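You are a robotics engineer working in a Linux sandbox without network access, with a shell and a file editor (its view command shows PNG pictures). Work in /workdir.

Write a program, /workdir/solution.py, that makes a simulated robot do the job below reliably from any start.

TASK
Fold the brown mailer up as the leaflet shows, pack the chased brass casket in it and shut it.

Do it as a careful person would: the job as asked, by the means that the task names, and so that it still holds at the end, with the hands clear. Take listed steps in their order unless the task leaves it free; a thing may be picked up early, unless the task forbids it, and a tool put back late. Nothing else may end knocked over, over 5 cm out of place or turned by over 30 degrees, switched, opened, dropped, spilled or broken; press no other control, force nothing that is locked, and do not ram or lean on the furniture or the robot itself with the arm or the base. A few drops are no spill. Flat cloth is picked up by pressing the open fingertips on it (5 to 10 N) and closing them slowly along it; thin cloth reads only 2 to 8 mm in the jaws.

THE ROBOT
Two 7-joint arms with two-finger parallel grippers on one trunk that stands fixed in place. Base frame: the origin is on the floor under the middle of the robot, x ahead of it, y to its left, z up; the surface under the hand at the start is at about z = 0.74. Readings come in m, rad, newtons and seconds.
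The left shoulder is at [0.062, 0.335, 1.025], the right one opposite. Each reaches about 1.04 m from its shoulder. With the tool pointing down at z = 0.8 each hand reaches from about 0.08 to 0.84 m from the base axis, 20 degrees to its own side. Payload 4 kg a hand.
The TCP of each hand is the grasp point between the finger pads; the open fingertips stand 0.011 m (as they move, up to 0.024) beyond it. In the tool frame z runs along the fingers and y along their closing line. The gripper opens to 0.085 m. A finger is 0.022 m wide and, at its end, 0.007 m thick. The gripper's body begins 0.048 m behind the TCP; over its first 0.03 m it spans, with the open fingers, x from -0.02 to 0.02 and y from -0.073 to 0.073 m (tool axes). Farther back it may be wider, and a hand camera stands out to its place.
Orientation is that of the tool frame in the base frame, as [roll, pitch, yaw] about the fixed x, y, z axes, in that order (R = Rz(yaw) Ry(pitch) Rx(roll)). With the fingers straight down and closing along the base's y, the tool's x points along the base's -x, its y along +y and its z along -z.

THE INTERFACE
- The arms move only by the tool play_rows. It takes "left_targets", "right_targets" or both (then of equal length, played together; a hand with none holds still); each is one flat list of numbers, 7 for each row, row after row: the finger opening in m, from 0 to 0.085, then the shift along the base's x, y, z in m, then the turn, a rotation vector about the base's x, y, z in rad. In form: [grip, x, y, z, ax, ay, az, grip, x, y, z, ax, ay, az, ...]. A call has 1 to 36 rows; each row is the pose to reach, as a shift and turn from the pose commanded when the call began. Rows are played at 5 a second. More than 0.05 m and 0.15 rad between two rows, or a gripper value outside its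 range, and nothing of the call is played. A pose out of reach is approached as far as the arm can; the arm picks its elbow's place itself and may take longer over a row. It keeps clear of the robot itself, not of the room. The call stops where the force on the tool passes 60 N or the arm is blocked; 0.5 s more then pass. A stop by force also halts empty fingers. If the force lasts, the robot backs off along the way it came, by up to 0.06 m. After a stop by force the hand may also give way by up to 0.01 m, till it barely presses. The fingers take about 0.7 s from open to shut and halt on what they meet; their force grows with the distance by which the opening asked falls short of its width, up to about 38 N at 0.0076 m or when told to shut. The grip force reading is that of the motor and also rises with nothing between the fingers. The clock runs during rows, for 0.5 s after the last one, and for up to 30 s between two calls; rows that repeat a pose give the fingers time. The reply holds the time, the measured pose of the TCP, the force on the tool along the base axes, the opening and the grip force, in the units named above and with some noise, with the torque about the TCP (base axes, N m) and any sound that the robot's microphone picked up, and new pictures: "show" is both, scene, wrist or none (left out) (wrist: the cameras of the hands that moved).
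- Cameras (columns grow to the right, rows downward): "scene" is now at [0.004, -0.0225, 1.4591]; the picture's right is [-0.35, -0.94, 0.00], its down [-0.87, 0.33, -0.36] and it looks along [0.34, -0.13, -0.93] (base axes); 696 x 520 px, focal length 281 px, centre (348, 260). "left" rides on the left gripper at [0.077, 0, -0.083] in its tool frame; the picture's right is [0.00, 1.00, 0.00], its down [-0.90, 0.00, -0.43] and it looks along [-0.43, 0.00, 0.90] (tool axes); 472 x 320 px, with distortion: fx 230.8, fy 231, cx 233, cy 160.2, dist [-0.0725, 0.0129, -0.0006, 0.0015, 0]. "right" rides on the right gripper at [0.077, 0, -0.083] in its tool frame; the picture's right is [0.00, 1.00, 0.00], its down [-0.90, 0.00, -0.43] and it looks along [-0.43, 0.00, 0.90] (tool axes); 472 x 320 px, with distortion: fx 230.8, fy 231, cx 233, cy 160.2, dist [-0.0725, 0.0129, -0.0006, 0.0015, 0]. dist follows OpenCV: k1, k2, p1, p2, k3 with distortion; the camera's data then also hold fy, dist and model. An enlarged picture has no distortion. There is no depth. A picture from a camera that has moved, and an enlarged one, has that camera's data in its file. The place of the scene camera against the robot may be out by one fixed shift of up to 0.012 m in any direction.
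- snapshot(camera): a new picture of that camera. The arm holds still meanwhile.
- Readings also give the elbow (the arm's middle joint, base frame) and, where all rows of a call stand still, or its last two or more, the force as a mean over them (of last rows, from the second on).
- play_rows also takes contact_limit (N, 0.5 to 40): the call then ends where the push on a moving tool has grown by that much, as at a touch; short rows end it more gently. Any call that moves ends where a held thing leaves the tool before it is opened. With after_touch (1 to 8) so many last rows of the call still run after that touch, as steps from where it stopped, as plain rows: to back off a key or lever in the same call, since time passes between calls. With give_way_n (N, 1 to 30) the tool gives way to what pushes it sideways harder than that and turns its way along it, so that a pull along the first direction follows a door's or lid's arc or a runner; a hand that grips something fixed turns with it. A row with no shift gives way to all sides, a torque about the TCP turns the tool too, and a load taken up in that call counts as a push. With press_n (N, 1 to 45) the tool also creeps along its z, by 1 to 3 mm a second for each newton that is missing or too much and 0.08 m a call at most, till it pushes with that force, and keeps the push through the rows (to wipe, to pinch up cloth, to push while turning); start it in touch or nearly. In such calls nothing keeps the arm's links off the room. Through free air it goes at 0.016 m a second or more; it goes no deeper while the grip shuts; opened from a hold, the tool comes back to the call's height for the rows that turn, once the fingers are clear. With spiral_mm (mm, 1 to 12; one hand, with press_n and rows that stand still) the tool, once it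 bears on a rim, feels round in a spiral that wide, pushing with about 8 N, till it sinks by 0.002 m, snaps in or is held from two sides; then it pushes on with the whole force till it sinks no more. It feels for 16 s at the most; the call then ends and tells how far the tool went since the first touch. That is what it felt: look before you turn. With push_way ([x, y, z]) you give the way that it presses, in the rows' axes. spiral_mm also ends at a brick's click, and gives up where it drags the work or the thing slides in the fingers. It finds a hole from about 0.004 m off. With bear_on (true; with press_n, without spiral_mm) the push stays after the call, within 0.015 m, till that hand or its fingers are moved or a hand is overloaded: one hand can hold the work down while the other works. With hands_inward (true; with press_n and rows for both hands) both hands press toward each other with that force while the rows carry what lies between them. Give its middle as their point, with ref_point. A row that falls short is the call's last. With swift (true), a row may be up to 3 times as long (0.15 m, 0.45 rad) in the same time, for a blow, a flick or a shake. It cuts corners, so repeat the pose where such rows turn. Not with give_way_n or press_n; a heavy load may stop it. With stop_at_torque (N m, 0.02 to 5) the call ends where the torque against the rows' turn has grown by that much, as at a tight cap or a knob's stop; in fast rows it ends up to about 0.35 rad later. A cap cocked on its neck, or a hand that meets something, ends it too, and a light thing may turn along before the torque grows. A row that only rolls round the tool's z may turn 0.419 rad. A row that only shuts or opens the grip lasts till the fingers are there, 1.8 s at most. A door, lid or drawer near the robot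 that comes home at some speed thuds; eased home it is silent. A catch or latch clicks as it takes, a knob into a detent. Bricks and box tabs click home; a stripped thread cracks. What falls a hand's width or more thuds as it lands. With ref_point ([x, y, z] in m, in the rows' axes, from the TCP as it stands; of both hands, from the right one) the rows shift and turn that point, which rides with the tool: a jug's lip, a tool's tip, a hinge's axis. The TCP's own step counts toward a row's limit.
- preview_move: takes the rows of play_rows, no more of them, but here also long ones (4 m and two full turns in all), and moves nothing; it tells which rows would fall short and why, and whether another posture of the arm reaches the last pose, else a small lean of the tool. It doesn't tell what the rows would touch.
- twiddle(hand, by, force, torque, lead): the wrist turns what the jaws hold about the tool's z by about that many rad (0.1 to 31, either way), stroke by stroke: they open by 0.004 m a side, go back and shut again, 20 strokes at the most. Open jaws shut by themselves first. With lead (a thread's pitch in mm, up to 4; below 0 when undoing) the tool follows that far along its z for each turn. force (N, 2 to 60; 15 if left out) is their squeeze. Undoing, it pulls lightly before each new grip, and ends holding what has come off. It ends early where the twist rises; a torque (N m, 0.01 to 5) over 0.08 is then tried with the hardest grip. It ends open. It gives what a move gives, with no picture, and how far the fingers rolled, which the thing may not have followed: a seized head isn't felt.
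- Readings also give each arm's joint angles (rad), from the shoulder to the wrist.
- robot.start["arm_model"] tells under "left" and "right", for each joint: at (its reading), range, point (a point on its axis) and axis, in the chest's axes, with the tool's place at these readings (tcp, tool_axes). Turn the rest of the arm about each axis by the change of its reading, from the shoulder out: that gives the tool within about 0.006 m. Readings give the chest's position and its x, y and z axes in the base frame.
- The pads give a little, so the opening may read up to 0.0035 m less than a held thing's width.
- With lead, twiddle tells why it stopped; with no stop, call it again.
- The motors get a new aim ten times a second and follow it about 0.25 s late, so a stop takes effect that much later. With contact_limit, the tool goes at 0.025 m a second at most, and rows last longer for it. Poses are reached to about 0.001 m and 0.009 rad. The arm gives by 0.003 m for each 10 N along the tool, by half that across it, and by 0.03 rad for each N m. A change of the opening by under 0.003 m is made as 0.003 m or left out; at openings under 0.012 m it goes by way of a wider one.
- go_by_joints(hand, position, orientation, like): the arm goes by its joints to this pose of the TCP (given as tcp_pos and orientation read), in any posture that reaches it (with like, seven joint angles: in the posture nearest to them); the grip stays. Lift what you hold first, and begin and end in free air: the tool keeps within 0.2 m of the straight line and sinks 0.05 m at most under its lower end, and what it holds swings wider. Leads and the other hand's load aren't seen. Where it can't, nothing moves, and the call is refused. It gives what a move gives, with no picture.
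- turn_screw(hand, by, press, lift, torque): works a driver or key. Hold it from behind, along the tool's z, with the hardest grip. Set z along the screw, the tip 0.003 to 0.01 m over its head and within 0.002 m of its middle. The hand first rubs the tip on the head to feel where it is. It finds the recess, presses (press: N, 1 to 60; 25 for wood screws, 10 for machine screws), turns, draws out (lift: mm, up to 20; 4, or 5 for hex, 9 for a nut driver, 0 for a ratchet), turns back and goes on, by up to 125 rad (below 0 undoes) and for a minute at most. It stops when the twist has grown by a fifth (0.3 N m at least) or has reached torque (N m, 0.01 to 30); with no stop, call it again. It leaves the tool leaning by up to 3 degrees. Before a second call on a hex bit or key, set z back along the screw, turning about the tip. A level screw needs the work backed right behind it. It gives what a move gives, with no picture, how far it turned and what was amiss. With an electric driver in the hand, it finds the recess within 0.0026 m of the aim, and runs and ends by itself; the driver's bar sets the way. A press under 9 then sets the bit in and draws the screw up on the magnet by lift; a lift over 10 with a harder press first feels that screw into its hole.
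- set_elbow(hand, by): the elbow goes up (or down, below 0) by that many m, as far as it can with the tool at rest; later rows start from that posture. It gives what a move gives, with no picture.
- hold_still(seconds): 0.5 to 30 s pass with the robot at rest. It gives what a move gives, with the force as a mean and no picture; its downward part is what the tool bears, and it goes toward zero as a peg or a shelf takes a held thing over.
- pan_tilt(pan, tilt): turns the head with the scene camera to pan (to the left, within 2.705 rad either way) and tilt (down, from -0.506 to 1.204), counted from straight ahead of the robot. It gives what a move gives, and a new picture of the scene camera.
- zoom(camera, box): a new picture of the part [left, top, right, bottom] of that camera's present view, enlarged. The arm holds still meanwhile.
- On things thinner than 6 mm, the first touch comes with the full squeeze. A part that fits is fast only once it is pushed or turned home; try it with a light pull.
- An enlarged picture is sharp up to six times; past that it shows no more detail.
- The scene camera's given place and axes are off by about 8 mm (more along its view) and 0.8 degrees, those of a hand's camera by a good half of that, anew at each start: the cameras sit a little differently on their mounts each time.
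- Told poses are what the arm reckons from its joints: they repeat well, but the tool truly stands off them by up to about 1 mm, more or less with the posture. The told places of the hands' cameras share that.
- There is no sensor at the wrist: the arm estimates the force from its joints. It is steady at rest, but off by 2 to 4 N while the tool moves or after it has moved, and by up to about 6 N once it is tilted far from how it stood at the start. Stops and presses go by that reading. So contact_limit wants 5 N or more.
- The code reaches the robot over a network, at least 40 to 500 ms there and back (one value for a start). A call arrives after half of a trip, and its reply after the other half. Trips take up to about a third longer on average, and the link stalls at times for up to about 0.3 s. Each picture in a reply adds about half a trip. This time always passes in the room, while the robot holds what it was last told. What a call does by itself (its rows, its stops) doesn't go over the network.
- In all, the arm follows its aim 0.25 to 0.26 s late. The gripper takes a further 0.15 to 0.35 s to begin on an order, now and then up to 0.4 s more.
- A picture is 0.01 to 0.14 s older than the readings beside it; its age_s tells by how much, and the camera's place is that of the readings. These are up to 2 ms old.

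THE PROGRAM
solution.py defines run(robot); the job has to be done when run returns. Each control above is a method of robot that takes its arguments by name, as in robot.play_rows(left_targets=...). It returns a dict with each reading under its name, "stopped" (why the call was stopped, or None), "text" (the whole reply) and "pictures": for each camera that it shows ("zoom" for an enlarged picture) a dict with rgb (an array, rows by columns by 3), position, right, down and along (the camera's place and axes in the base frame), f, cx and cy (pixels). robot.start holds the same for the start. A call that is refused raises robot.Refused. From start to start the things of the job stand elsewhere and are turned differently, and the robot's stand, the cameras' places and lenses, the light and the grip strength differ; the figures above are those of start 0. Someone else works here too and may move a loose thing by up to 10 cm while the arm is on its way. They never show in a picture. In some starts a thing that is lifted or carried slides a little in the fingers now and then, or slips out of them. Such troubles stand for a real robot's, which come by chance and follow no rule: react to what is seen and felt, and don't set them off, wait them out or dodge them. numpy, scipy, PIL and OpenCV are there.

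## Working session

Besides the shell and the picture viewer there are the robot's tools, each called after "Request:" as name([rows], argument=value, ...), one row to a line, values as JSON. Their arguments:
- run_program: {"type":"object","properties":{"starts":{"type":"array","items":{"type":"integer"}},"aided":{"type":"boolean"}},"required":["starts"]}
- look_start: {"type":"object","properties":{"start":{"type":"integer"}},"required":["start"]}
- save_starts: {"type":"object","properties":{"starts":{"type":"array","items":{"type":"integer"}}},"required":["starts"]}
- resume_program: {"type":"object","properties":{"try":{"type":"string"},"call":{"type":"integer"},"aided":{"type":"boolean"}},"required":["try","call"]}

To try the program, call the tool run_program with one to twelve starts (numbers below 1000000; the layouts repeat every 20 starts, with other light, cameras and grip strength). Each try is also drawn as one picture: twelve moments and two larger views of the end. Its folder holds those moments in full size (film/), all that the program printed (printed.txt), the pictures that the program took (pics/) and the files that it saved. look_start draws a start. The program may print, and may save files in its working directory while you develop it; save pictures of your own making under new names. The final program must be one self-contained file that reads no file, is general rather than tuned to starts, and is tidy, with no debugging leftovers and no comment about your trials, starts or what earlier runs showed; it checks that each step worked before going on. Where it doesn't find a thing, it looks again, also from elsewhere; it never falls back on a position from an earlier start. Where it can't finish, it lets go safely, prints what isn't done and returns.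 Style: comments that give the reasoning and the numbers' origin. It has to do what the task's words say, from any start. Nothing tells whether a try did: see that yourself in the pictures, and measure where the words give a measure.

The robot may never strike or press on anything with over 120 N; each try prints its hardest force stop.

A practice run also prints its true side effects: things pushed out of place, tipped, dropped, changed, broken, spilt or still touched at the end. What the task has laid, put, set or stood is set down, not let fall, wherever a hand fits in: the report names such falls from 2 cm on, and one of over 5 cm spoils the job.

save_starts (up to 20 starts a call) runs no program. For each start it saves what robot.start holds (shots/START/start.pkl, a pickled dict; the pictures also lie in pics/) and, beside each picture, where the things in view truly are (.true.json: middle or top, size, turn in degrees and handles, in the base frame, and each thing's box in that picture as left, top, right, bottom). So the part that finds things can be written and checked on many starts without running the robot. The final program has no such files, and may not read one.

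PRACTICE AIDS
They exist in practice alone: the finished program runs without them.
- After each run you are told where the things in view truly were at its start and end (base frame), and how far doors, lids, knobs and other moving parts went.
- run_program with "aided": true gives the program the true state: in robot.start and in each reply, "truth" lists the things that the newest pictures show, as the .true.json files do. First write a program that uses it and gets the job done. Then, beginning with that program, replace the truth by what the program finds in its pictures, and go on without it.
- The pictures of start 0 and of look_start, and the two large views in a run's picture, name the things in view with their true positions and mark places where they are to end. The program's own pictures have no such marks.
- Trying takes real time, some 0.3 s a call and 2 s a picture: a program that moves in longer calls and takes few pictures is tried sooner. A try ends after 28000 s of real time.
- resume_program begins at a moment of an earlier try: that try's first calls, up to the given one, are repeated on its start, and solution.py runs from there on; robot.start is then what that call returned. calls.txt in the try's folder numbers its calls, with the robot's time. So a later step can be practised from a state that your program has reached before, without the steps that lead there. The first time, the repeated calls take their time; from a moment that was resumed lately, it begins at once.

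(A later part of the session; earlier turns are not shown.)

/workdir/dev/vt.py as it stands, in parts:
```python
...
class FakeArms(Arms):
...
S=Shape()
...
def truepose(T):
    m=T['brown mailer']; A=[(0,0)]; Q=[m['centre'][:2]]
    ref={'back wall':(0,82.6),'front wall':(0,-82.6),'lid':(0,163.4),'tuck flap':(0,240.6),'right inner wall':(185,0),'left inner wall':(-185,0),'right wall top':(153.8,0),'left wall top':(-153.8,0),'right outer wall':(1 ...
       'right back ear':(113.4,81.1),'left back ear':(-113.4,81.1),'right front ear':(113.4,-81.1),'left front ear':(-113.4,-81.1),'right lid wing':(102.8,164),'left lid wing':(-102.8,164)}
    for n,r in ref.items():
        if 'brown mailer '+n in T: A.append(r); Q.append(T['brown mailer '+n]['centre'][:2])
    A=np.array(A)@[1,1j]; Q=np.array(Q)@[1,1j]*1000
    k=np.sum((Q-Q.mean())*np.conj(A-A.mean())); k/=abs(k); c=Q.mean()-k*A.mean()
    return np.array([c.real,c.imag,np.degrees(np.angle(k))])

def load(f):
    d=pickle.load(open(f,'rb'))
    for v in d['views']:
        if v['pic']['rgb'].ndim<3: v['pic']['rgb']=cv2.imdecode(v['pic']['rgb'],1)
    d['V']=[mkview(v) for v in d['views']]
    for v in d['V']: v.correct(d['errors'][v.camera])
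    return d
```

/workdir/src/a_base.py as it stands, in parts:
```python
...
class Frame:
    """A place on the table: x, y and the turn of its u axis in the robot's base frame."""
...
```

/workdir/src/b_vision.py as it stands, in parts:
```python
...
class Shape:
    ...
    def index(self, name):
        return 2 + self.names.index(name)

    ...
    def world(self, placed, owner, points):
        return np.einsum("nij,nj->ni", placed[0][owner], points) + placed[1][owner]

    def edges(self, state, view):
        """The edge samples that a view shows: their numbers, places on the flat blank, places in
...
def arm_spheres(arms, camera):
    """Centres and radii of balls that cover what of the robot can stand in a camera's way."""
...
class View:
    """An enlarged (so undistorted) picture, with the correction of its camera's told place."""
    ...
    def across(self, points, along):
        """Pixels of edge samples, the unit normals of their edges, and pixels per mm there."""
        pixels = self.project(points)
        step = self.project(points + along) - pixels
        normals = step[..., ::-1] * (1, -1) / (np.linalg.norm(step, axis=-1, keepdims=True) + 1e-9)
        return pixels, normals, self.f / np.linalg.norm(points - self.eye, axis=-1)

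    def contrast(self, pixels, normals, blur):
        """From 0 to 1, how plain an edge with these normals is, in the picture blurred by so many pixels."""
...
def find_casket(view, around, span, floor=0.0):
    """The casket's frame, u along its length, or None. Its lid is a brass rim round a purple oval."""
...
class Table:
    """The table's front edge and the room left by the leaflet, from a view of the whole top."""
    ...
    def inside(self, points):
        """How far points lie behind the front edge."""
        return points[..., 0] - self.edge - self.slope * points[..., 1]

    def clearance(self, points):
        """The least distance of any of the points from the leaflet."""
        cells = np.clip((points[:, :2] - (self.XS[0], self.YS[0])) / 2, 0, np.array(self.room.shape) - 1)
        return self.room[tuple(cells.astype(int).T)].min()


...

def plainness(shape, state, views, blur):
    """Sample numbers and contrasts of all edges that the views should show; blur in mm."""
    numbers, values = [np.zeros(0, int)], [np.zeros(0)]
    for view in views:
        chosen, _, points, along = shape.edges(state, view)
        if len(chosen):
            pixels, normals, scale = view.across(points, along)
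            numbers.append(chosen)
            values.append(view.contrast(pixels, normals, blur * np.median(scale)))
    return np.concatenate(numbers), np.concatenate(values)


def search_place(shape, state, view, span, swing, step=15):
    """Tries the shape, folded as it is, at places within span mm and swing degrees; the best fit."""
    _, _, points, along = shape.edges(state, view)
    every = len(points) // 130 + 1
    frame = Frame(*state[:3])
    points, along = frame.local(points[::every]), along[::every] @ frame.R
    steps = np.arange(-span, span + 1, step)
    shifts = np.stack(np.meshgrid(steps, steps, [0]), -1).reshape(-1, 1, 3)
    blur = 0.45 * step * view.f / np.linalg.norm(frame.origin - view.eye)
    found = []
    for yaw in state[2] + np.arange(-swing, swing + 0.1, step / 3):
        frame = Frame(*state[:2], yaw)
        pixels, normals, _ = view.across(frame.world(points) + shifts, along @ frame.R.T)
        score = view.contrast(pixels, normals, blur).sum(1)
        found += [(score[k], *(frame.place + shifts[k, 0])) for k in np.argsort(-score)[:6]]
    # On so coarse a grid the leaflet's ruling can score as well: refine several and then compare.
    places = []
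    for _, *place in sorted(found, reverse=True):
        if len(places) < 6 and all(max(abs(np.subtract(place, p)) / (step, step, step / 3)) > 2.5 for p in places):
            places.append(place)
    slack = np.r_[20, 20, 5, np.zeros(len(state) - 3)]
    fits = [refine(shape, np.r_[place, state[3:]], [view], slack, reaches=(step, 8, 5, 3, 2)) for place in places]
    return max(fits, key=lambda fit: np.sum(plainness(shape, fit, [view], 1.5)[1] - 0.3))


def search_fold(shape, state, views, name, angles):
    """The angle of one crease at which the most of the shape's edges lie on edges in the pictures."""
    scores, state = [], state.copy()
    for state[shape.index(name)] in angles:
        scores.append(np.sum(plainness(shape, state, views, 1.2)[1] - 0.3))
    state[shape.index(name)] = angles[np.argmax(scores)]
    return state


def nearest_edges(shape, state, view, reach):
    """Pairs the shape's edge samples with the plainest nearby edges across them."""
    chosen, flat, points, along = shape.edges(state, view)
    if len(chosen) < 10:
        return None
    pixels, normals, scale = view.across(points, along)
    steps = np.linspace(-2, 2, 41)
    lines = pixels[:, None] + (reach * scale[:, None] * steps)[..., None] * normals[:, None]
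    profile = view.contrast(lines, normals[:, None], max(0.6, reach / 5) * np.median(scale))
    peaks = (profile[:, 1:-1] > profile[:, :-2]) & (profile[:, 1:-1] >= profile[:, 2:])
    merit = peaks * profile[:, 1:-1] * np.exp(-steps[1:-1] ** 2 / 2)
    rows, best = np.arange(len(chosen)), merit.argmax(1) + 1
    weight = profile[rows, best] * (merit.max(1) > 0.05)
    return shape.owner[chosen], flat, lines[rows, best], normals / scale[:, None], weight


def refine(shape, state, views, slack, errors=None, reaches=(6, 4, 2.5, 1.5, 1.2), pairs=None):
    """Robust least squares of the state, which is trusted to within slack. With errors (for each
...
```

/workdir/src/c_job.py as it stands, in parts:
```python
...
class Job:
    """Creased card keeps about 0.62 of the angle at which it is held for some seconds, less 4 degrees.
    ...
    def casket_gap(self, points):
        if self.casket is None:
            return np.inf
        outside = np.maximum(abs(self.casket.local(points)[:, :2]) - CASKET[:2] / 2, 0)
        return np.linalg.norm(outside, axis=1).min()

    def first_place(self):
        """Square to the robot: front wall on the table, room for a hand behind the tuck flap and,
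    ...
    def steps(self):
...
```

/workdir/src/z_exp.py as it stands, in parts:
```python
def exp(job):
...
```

```bash
cd /workdir; cat > dev/v9.py <<'E'
exec(open('/workdir/dev/vt.py').read()); exec(open('/workdir/src/c_job.py').read())
for n in range(20):
    d=pickle.load(open(f'/workdir/shots/{n}/start.pkl','rb'))
    v=View('scene',d['pictures']['scene'],arm_spheres(FakeArms(d),'scene'))
    J=Job.__new__(Job); J.shape=S; s0=np.zeros(len(S.names)+2); s0[:3]=(450,-50,-90); J.state=search_place(S,s0,v,260,180)
    J.table=Table(v,J.box); J.casket=find_casket(v,(450,50),380); g=J.first_place(); B=Frame(*g); B2=Frame(460,g[1],-90)
    c=lambda F,u,vv: round(float(J.table.clearance(F.world([(x,vv,0) for x in range(-u,u+1,10)]))))
    print(n,'edge',J.table.edge,'goal',g[:2],'inside',round(J.table.inside(B.origin)),'behind',c(B,70,266),'| 2nd: lid',c(B2,130,120),'tuck',c(B2,80,165),'cam',c(B2,60,210),'casket gap',round(J.casket_gap(B2.world([(-217,x,0) for x in range(-60,60,10)]))))
E
python3 dev/v9.py
```

```text
0 edge 242.0 goal [ 350. -155.] inside 111 behind 56 | 2nd: lid 84 tuck 46 cam 4 casket gap 53
1 edge 224.0 goal [ 335. -130.] inside 114 behind 59 | 2nd: lid 74 tuck 34 cam 0 casket gap 53
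2 edge 230.0 goal [ 350. -130.] inside 123 behind 60 | 2nd: lid 96 tuck 52 cam 6 casket gap 137
3 edge 238.0 goal [ 350. -150.] inside 113 behind 59 | 2nd: lid 83 tuck 49 cam 8 casket gap 52
4 edge 240.0 goal [ 360. -130.] inside 121 behind 80 | 2nd: lid 124 tuck 82 cam 36 casket gap 73
5 edge 240.0 goal [ 360. -130.] inside 120 behind 77 | 2nd: lid 101 tuck 76 cam 39 casket gap 82
6 edge 234.0 goal [ 360. -130.] inside 126 behind 78 | 2nd: lid 117 tuck 78 cam 34 casket gap 97
7 edge 234.0 goal [ 360. -130.] inside 127 behind 58 | 2nd: lid 102 tuck 60 cam 15 casket gap 82
8 edge 184.0 goal [ 320. -130.] inside 139 behind 59 | 2nd: lid 44 tuck 20 cam 0 casket gap 91
9 edge 246.0 goal [ 360. -175.] inside 117 behind 88 | 2nd: lid 120 tuck 88 cam 47 casket gap 53
10 edge 274.0 goal [ 360. -180.] inside 90 behind 129 | 2nd: lid 164 tuck 129 cam 86 casket gap 52
11 edge 234.0 goal [ 360. -130.] inside 126 behind 73 | 2nd: lid 103 tuck 72 cam 34 casket gap 82
12 edge 304.0 goal [ 395. -130.] inside 87 behind 106 | 2nd: lid 182 tuck 140 cam 98 casket gap 137
13 edge 224.0 goal [ 360. -130.] inside 137 behind 76 | 2nd: lid 114 tuck 77 cam 34 casket gap 79
14 edge 184.0 goal [ 330. -130.] inside 146 behind 54 | 2nd: lid 57 tuck 24 cam 0 casket gap 89
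15 edge 180.0 goal [ 345. -130.] inside 165 behind 53 | 2nd: lid 68 tuck 37 cam 0 casket gap 66
16 edge 266.0 goal [ 360. -130.] inside 94 behind 117 | 2nd: lid 152 tuck 118 cam 75 casket gap 106
17 edge 192.0 goal [ 315. -130.] inside 123 behind 58 | 2nd: lid 56 tuck 14 cam 0 casket gap 53
18 edge 290.0 goal [ 380. -145.] inside 89 behind 144 | 2nd: lid 208 tuck 166 cam 120 casket gap 52
19 edge 290.0 goal [ 375. -130.] inside 86 behind 132 | 2nd: lid 190 tuck 146 cam 102 casket gap 59
```

```bash
cd /workdir; cp src/c_job.py dev/c_job_v1.py
python3 - <<'E'
s=open('src/b_vision.py').read()
a=s.index('def search_fold('); b=s.index('def nearest_edges(')
s=s[:a]+s[b:]
s=s.replace('''def plainness(shape, state, views, blur):
    """Sample numbers and contrasts of all edges that the views should show; blur in mm."""
    numbers, values = [np.zeros(0, int)], [np.zeros(0)]
    for view in views:
        chosen, _, points, along = shape.edges(state, view)
        if len(chosen):
            pixels, normals, scale = view.across(points, along)
            numbers.append(chosen)
            values.append(view.contrast(pixels, normals, blur * np.median(scale)))
    return np.concatenate(numbers), np.concatenate(values)
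''','''def plainness(shape, state, views):
    """The contrast at every edge sample that the views should show. Its mean is over 0.8 for the flat
    blank and about 0.65 once card stands before card; misplaced, it is about 0.3."""
    values = [np.zeros(1)]
    for view in views:
        chosen, _, points, along = shape.edges(state, view)
        if len(chosen):
            pixels, normals, scale = view.across(points, along)
            values.append(view.contrast(pixels, normals, 1.2 * np.median(scale)))
    return np.concatenate(values)


def merit(shape, state, views):
    """Edges that are there count for a state, those that are missing against it."""
    return np.sum(plainness(shape, state, views) - 0.3)
''')
s=s.replace('''    return max(fits, key=lambda fit: np.sum(plainness(shape, fit, [view], 1.5)[1] - 0.3))
''','''    return max(fits, key=lambda state: merit(shape, state, [view]))
''')
s=s.replace('''    merit = peaks * profile[:, 1:-1] * np.exp(-steps[1:-1] ** 2 / 2)
    rows, best = np.arange(len(chosen)), merit.argmax(1) + 1
    weight = profile[rows, best] * (merit.max(1) > 0.05)''','''    rank = peaks * profile[:, 1:-1] * np.exp(-steps[1:-1] ** 2 / 2)
    rows, best = np.arange(len(chosen)), rank.argmax(1) + 1
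    weight = profile[rows, best] * (rank.max(1) > 0.05)''')
s=s.replace('''    _, _, points, along = shape.edges(state, view)
    every =''','''    _, _, points, along = shape.edges(state, view)
    if len(points) < 10:
        return state
    every =''')
s+='''

def fit(shape, guesses, views, creases):
    """The state that best explains the views. A fit only finds edges near its guess, so each crease that
    was worked on is also tried at all other angles: that tells a fold that failed from one that took."""
    def refined(state):
        slack = np.r_[5, 5, 3, np.where(abs(state[3:]) > 3, 5, 0.5)]
        slack[creases] = 10
        return refine(shape, state, views, slack)

    def best(states):
        return max(states, key=lambda state: merit(shape, state, views))

    state = best(refined(guess) for guess in guesses)
    for crease in creases * 2:
        other = best(np.r_[state[:crease], a, state[crease + 1:]] for a in range(-45, 135, 5))
        if abs(other[crease] - state[crease]) > 7:
            other = refined(other)
            if merit(shape, other, views) > merit(shape, state, views) + 6:     # more than clutter gives
                state = other
    return state
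'''
open('src/b_vision.py','w').write(s)
E
cat > dev/v8.py <<'E'
exec(open('/workdir/dev/vt.py').read())
def short(n): return ''.join(w[0] for w in n.replace('wing', 'lid wing').replace('tuck', 'tuck flap').split()).upper()
rng=np.random.default_rng(0)
for run in sys.argv[1:]:
  run,_,sel=run.partition(':'); last=None
  for f in sorted(glob.glob(f'/workdir/runs/{run}/look*.pkl')):
    d=load(f); before=last; last=d['truth']
    if d['prior'] is None or before is None or (sel and f[-6:-4] not in sel.split(',')): continue
    V=d['V'][-3:]; tr=d['truth']; p=d['prior'].copy(); p[:3]+=rng.normal(0,1,3)*(9,9,2); t=time.time()
    cr=[i for i in range(3,len(p)) if d['slacks'][i]>=10]
    p2=search_place(S,p,V[0],32,8,8)
    e=fit(S,[p,p2,np.r_[p2[:3],before[3:]]],V,cr); t=time.time()-t
    w=p.copy(); w[:2]+=rng.normal(0,45,2); w=refine(S,w,V,d['slacks'])
    print(f[-6:-4],d['stage'],f'{t:.1f}s q={plainness(S,e,V).mean():.2f} wrong={plainness(S,w,V).mean():.2f}',(e-tr)[:3].round(1),*[f'{short(S.names[i-2])}={tr[i]:.0f}{e[i]-tr[i]:+.0f}' for i in cr])
E
python3 dev/v8.py 044_start8 046_start0 048_start0 2>&1 | cut -c1-170
```

```text
02 slide 0.4s q=0.86 wrong=0.86 [ 0.3 -1.1  0.1]
03 slide 0.4s q=0.85 wrong=0.08 [-0.1 -0.9 -0.1]
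04 break_front 1.7s q=0.87 wrong=0.13 [ 0.7 -1.3  0.2] FW=17-1 L=7-1 TF=1+3
05 back_wall 2.3s q=0.72 wrong=0.32 [ 0.8 -1.4  0. ] BW=82+0 L=-16-1 RBE=-7+3 LBE=-7+4
06 push_back 1.1s q=0.73 wrong=0.12 [-0.2 -1.4 -0.1] BW=72-2
07 front_wall 2.1s q=0.68 wrong=0.20 [ 0.4 -1.4  0. ] FW=86+1 RFE=-11+0 LFE=-11-0
08 ear-1+1 1.6s q=0.65 wrong=0.34 [ 0.4 -1.4  0.1] BW=70-2 LBE=83+1
09 ear-1-1 1.6s q=0.70 wrong=0.07 [ 0.6 -1.4 -0. ] FW=74+0 LFE=83-0
10 ear+1+1 1.6s q=0.71 wrong=0.09 [ 0.7 -1.1 -0.3] BW=69-1 RBE=79-0
11 ear+1-1 1.5s q=0.72 wrong=0.06 [ 1.  -1.  -0.2] FW=75+0 RFE=82-1
12 first_side 1.0s q=0.68 wrong=0.14 [ 0.8 -1.1 -0.2] FW=87-1
13 first_side 2.1s q=0.67 wrong=0.12 [ 0.6 -1.  -0.5] ROW=50+0 RWT=17-4 RIW=7+5
14 first_side 1.6s q=0.71 wrong=0.28 [ 1.1 -1.1 -0.1] BW=92+0 LBE=88-1
15 roll_side+1 3.5s q=0.60 wrong=0.09 [ 1.9 -1.2  0.1] RBE=88+0 RFE=82+7 ROW=51+21 RWT=39-19 RIW=59-54
16 look 0.5s q=0.71 wrong=0.10 [ 0.7 -1.3 -0.1]
17 seat_side+1-22 3.0s q=0.72 wrong=0.21 [ 0.7 -1.5 -0. ] FW=83+0 BW=82+1 RWT=39-0 RIW=60+3
18 raise_side-1 2.3s q=0.63 wrong=0.13 [ 0.4 -0.8  0.1] LOW=49+0 LWT=22-7 LIW=1+7
19 roll_side-1 4.0s q=0.64 wrong=0.11 [ 0.6 -1.6  0.3] LBE=83-44 LFE=83-1 LOW=51+3 LWT=40-50 LIW=58+46
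20 seat_side-1+0 2.8s q=0.64 wrong=0.13 [ 0.4 -1.7 -0.1] FW=83+1 BW=82-1 LWT=43-10 LIW=58+4
21 wing-1 1.7s q=0.64 wrong=0.12 [ 1.  -1.4  0.5] L=-18+0 LLW=73+0
52 roll_side+1 3.5s q=0.64 wrong=0.06 [0.2 0.3 0.1] RBE=88-1 RFE=86+1 ROW=47-14 RWT=48-10 RIW=6+46
53 roll_side+1 0.6s q=0.74 wrong=0.18 [-0.3  0.2  0.3]
54 seat_side+1-22 2.8s q=0.72 wrong=0.13 [-0.1  0.3  0.3] FW=87-0 BW=80-0 RWT=48-1 RIW=6+2
55 raise_side-1 2.2s q=0.70 wrong=0.26 [-0.   1.3  0.3] LOW=49+1 LWT=21-8 LIW=1+6
56 roll_side-1 3.4s q=0.66 wrong=0.13 [-0.1  0.7  0.4] LBE=82-0 LFE=85-3 LOW=51-1 LWT=43+45 LIW=58-58
57 seat_side-1+0 2.2s q=0.70 wrong=0.10 [-0.2  1.   0.5] FW=85+1 BW=81-0 LWT=43-6 LIW=58+5
58 wing-1 1.5s q=0.68 wrong=0.20 [0.4 0.4 0.4] L=-18-2 LLW=74-2
52 roll_side+1 0.5s q=0.72 wrong=0.06 [0.3 1.  0.3]
53 seat_side+1-22 2.4s q=0.71 wrong=0.11 [0.8 0.6 0.5] FW=88-1 BW=91+1 RWT=95-4 RIW=85+6
54 raise_side-1 1.8s q=0.73 wrong=0.14 [0.3 1.3 0.6] LOW=49+0 LWT=19-6 LIW=5+5
55 roll_side-1 2.7s q=0.66 wrong=0.32 [0.4 1.  0.3] LBE=90-5 LFE=90-6 LOW=90-2 LWT=80-0 LIW=99+1
56 seat_side-1+0 2.2s q=0.65 wrong=0.10 [0.5 1.1 0.4] FW=89-0 BW=90+2 LWT=93-2 LIW=87+10
57 wing-1 1.4s q=0.64 wrong=0.18 [0.3 1.2 0.4] L=-25-2 LLW=102+0
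58 wing+1 1.4s q=0.66 wrong=0.08 [-0.2  1.5  0.7] L=-34-3 RLW=102+3
59 tuck 0.9s q=0.68 wrong=0.14 [-0.2  1.   0.4] TF=54+3
60 pack 0.4s q=0.69 wrong=0.14 [-0.1  1.   0.4]
61 shut 1.3s q=0.64 wrong=0.18 [-0.9  0.7  0.5] L=70+1 TF=102+1
62 press_lid 1.3s q=0.64 wrong=0.15 [-0.9  0.4  0.2] L=92-0 TF=88-5
```

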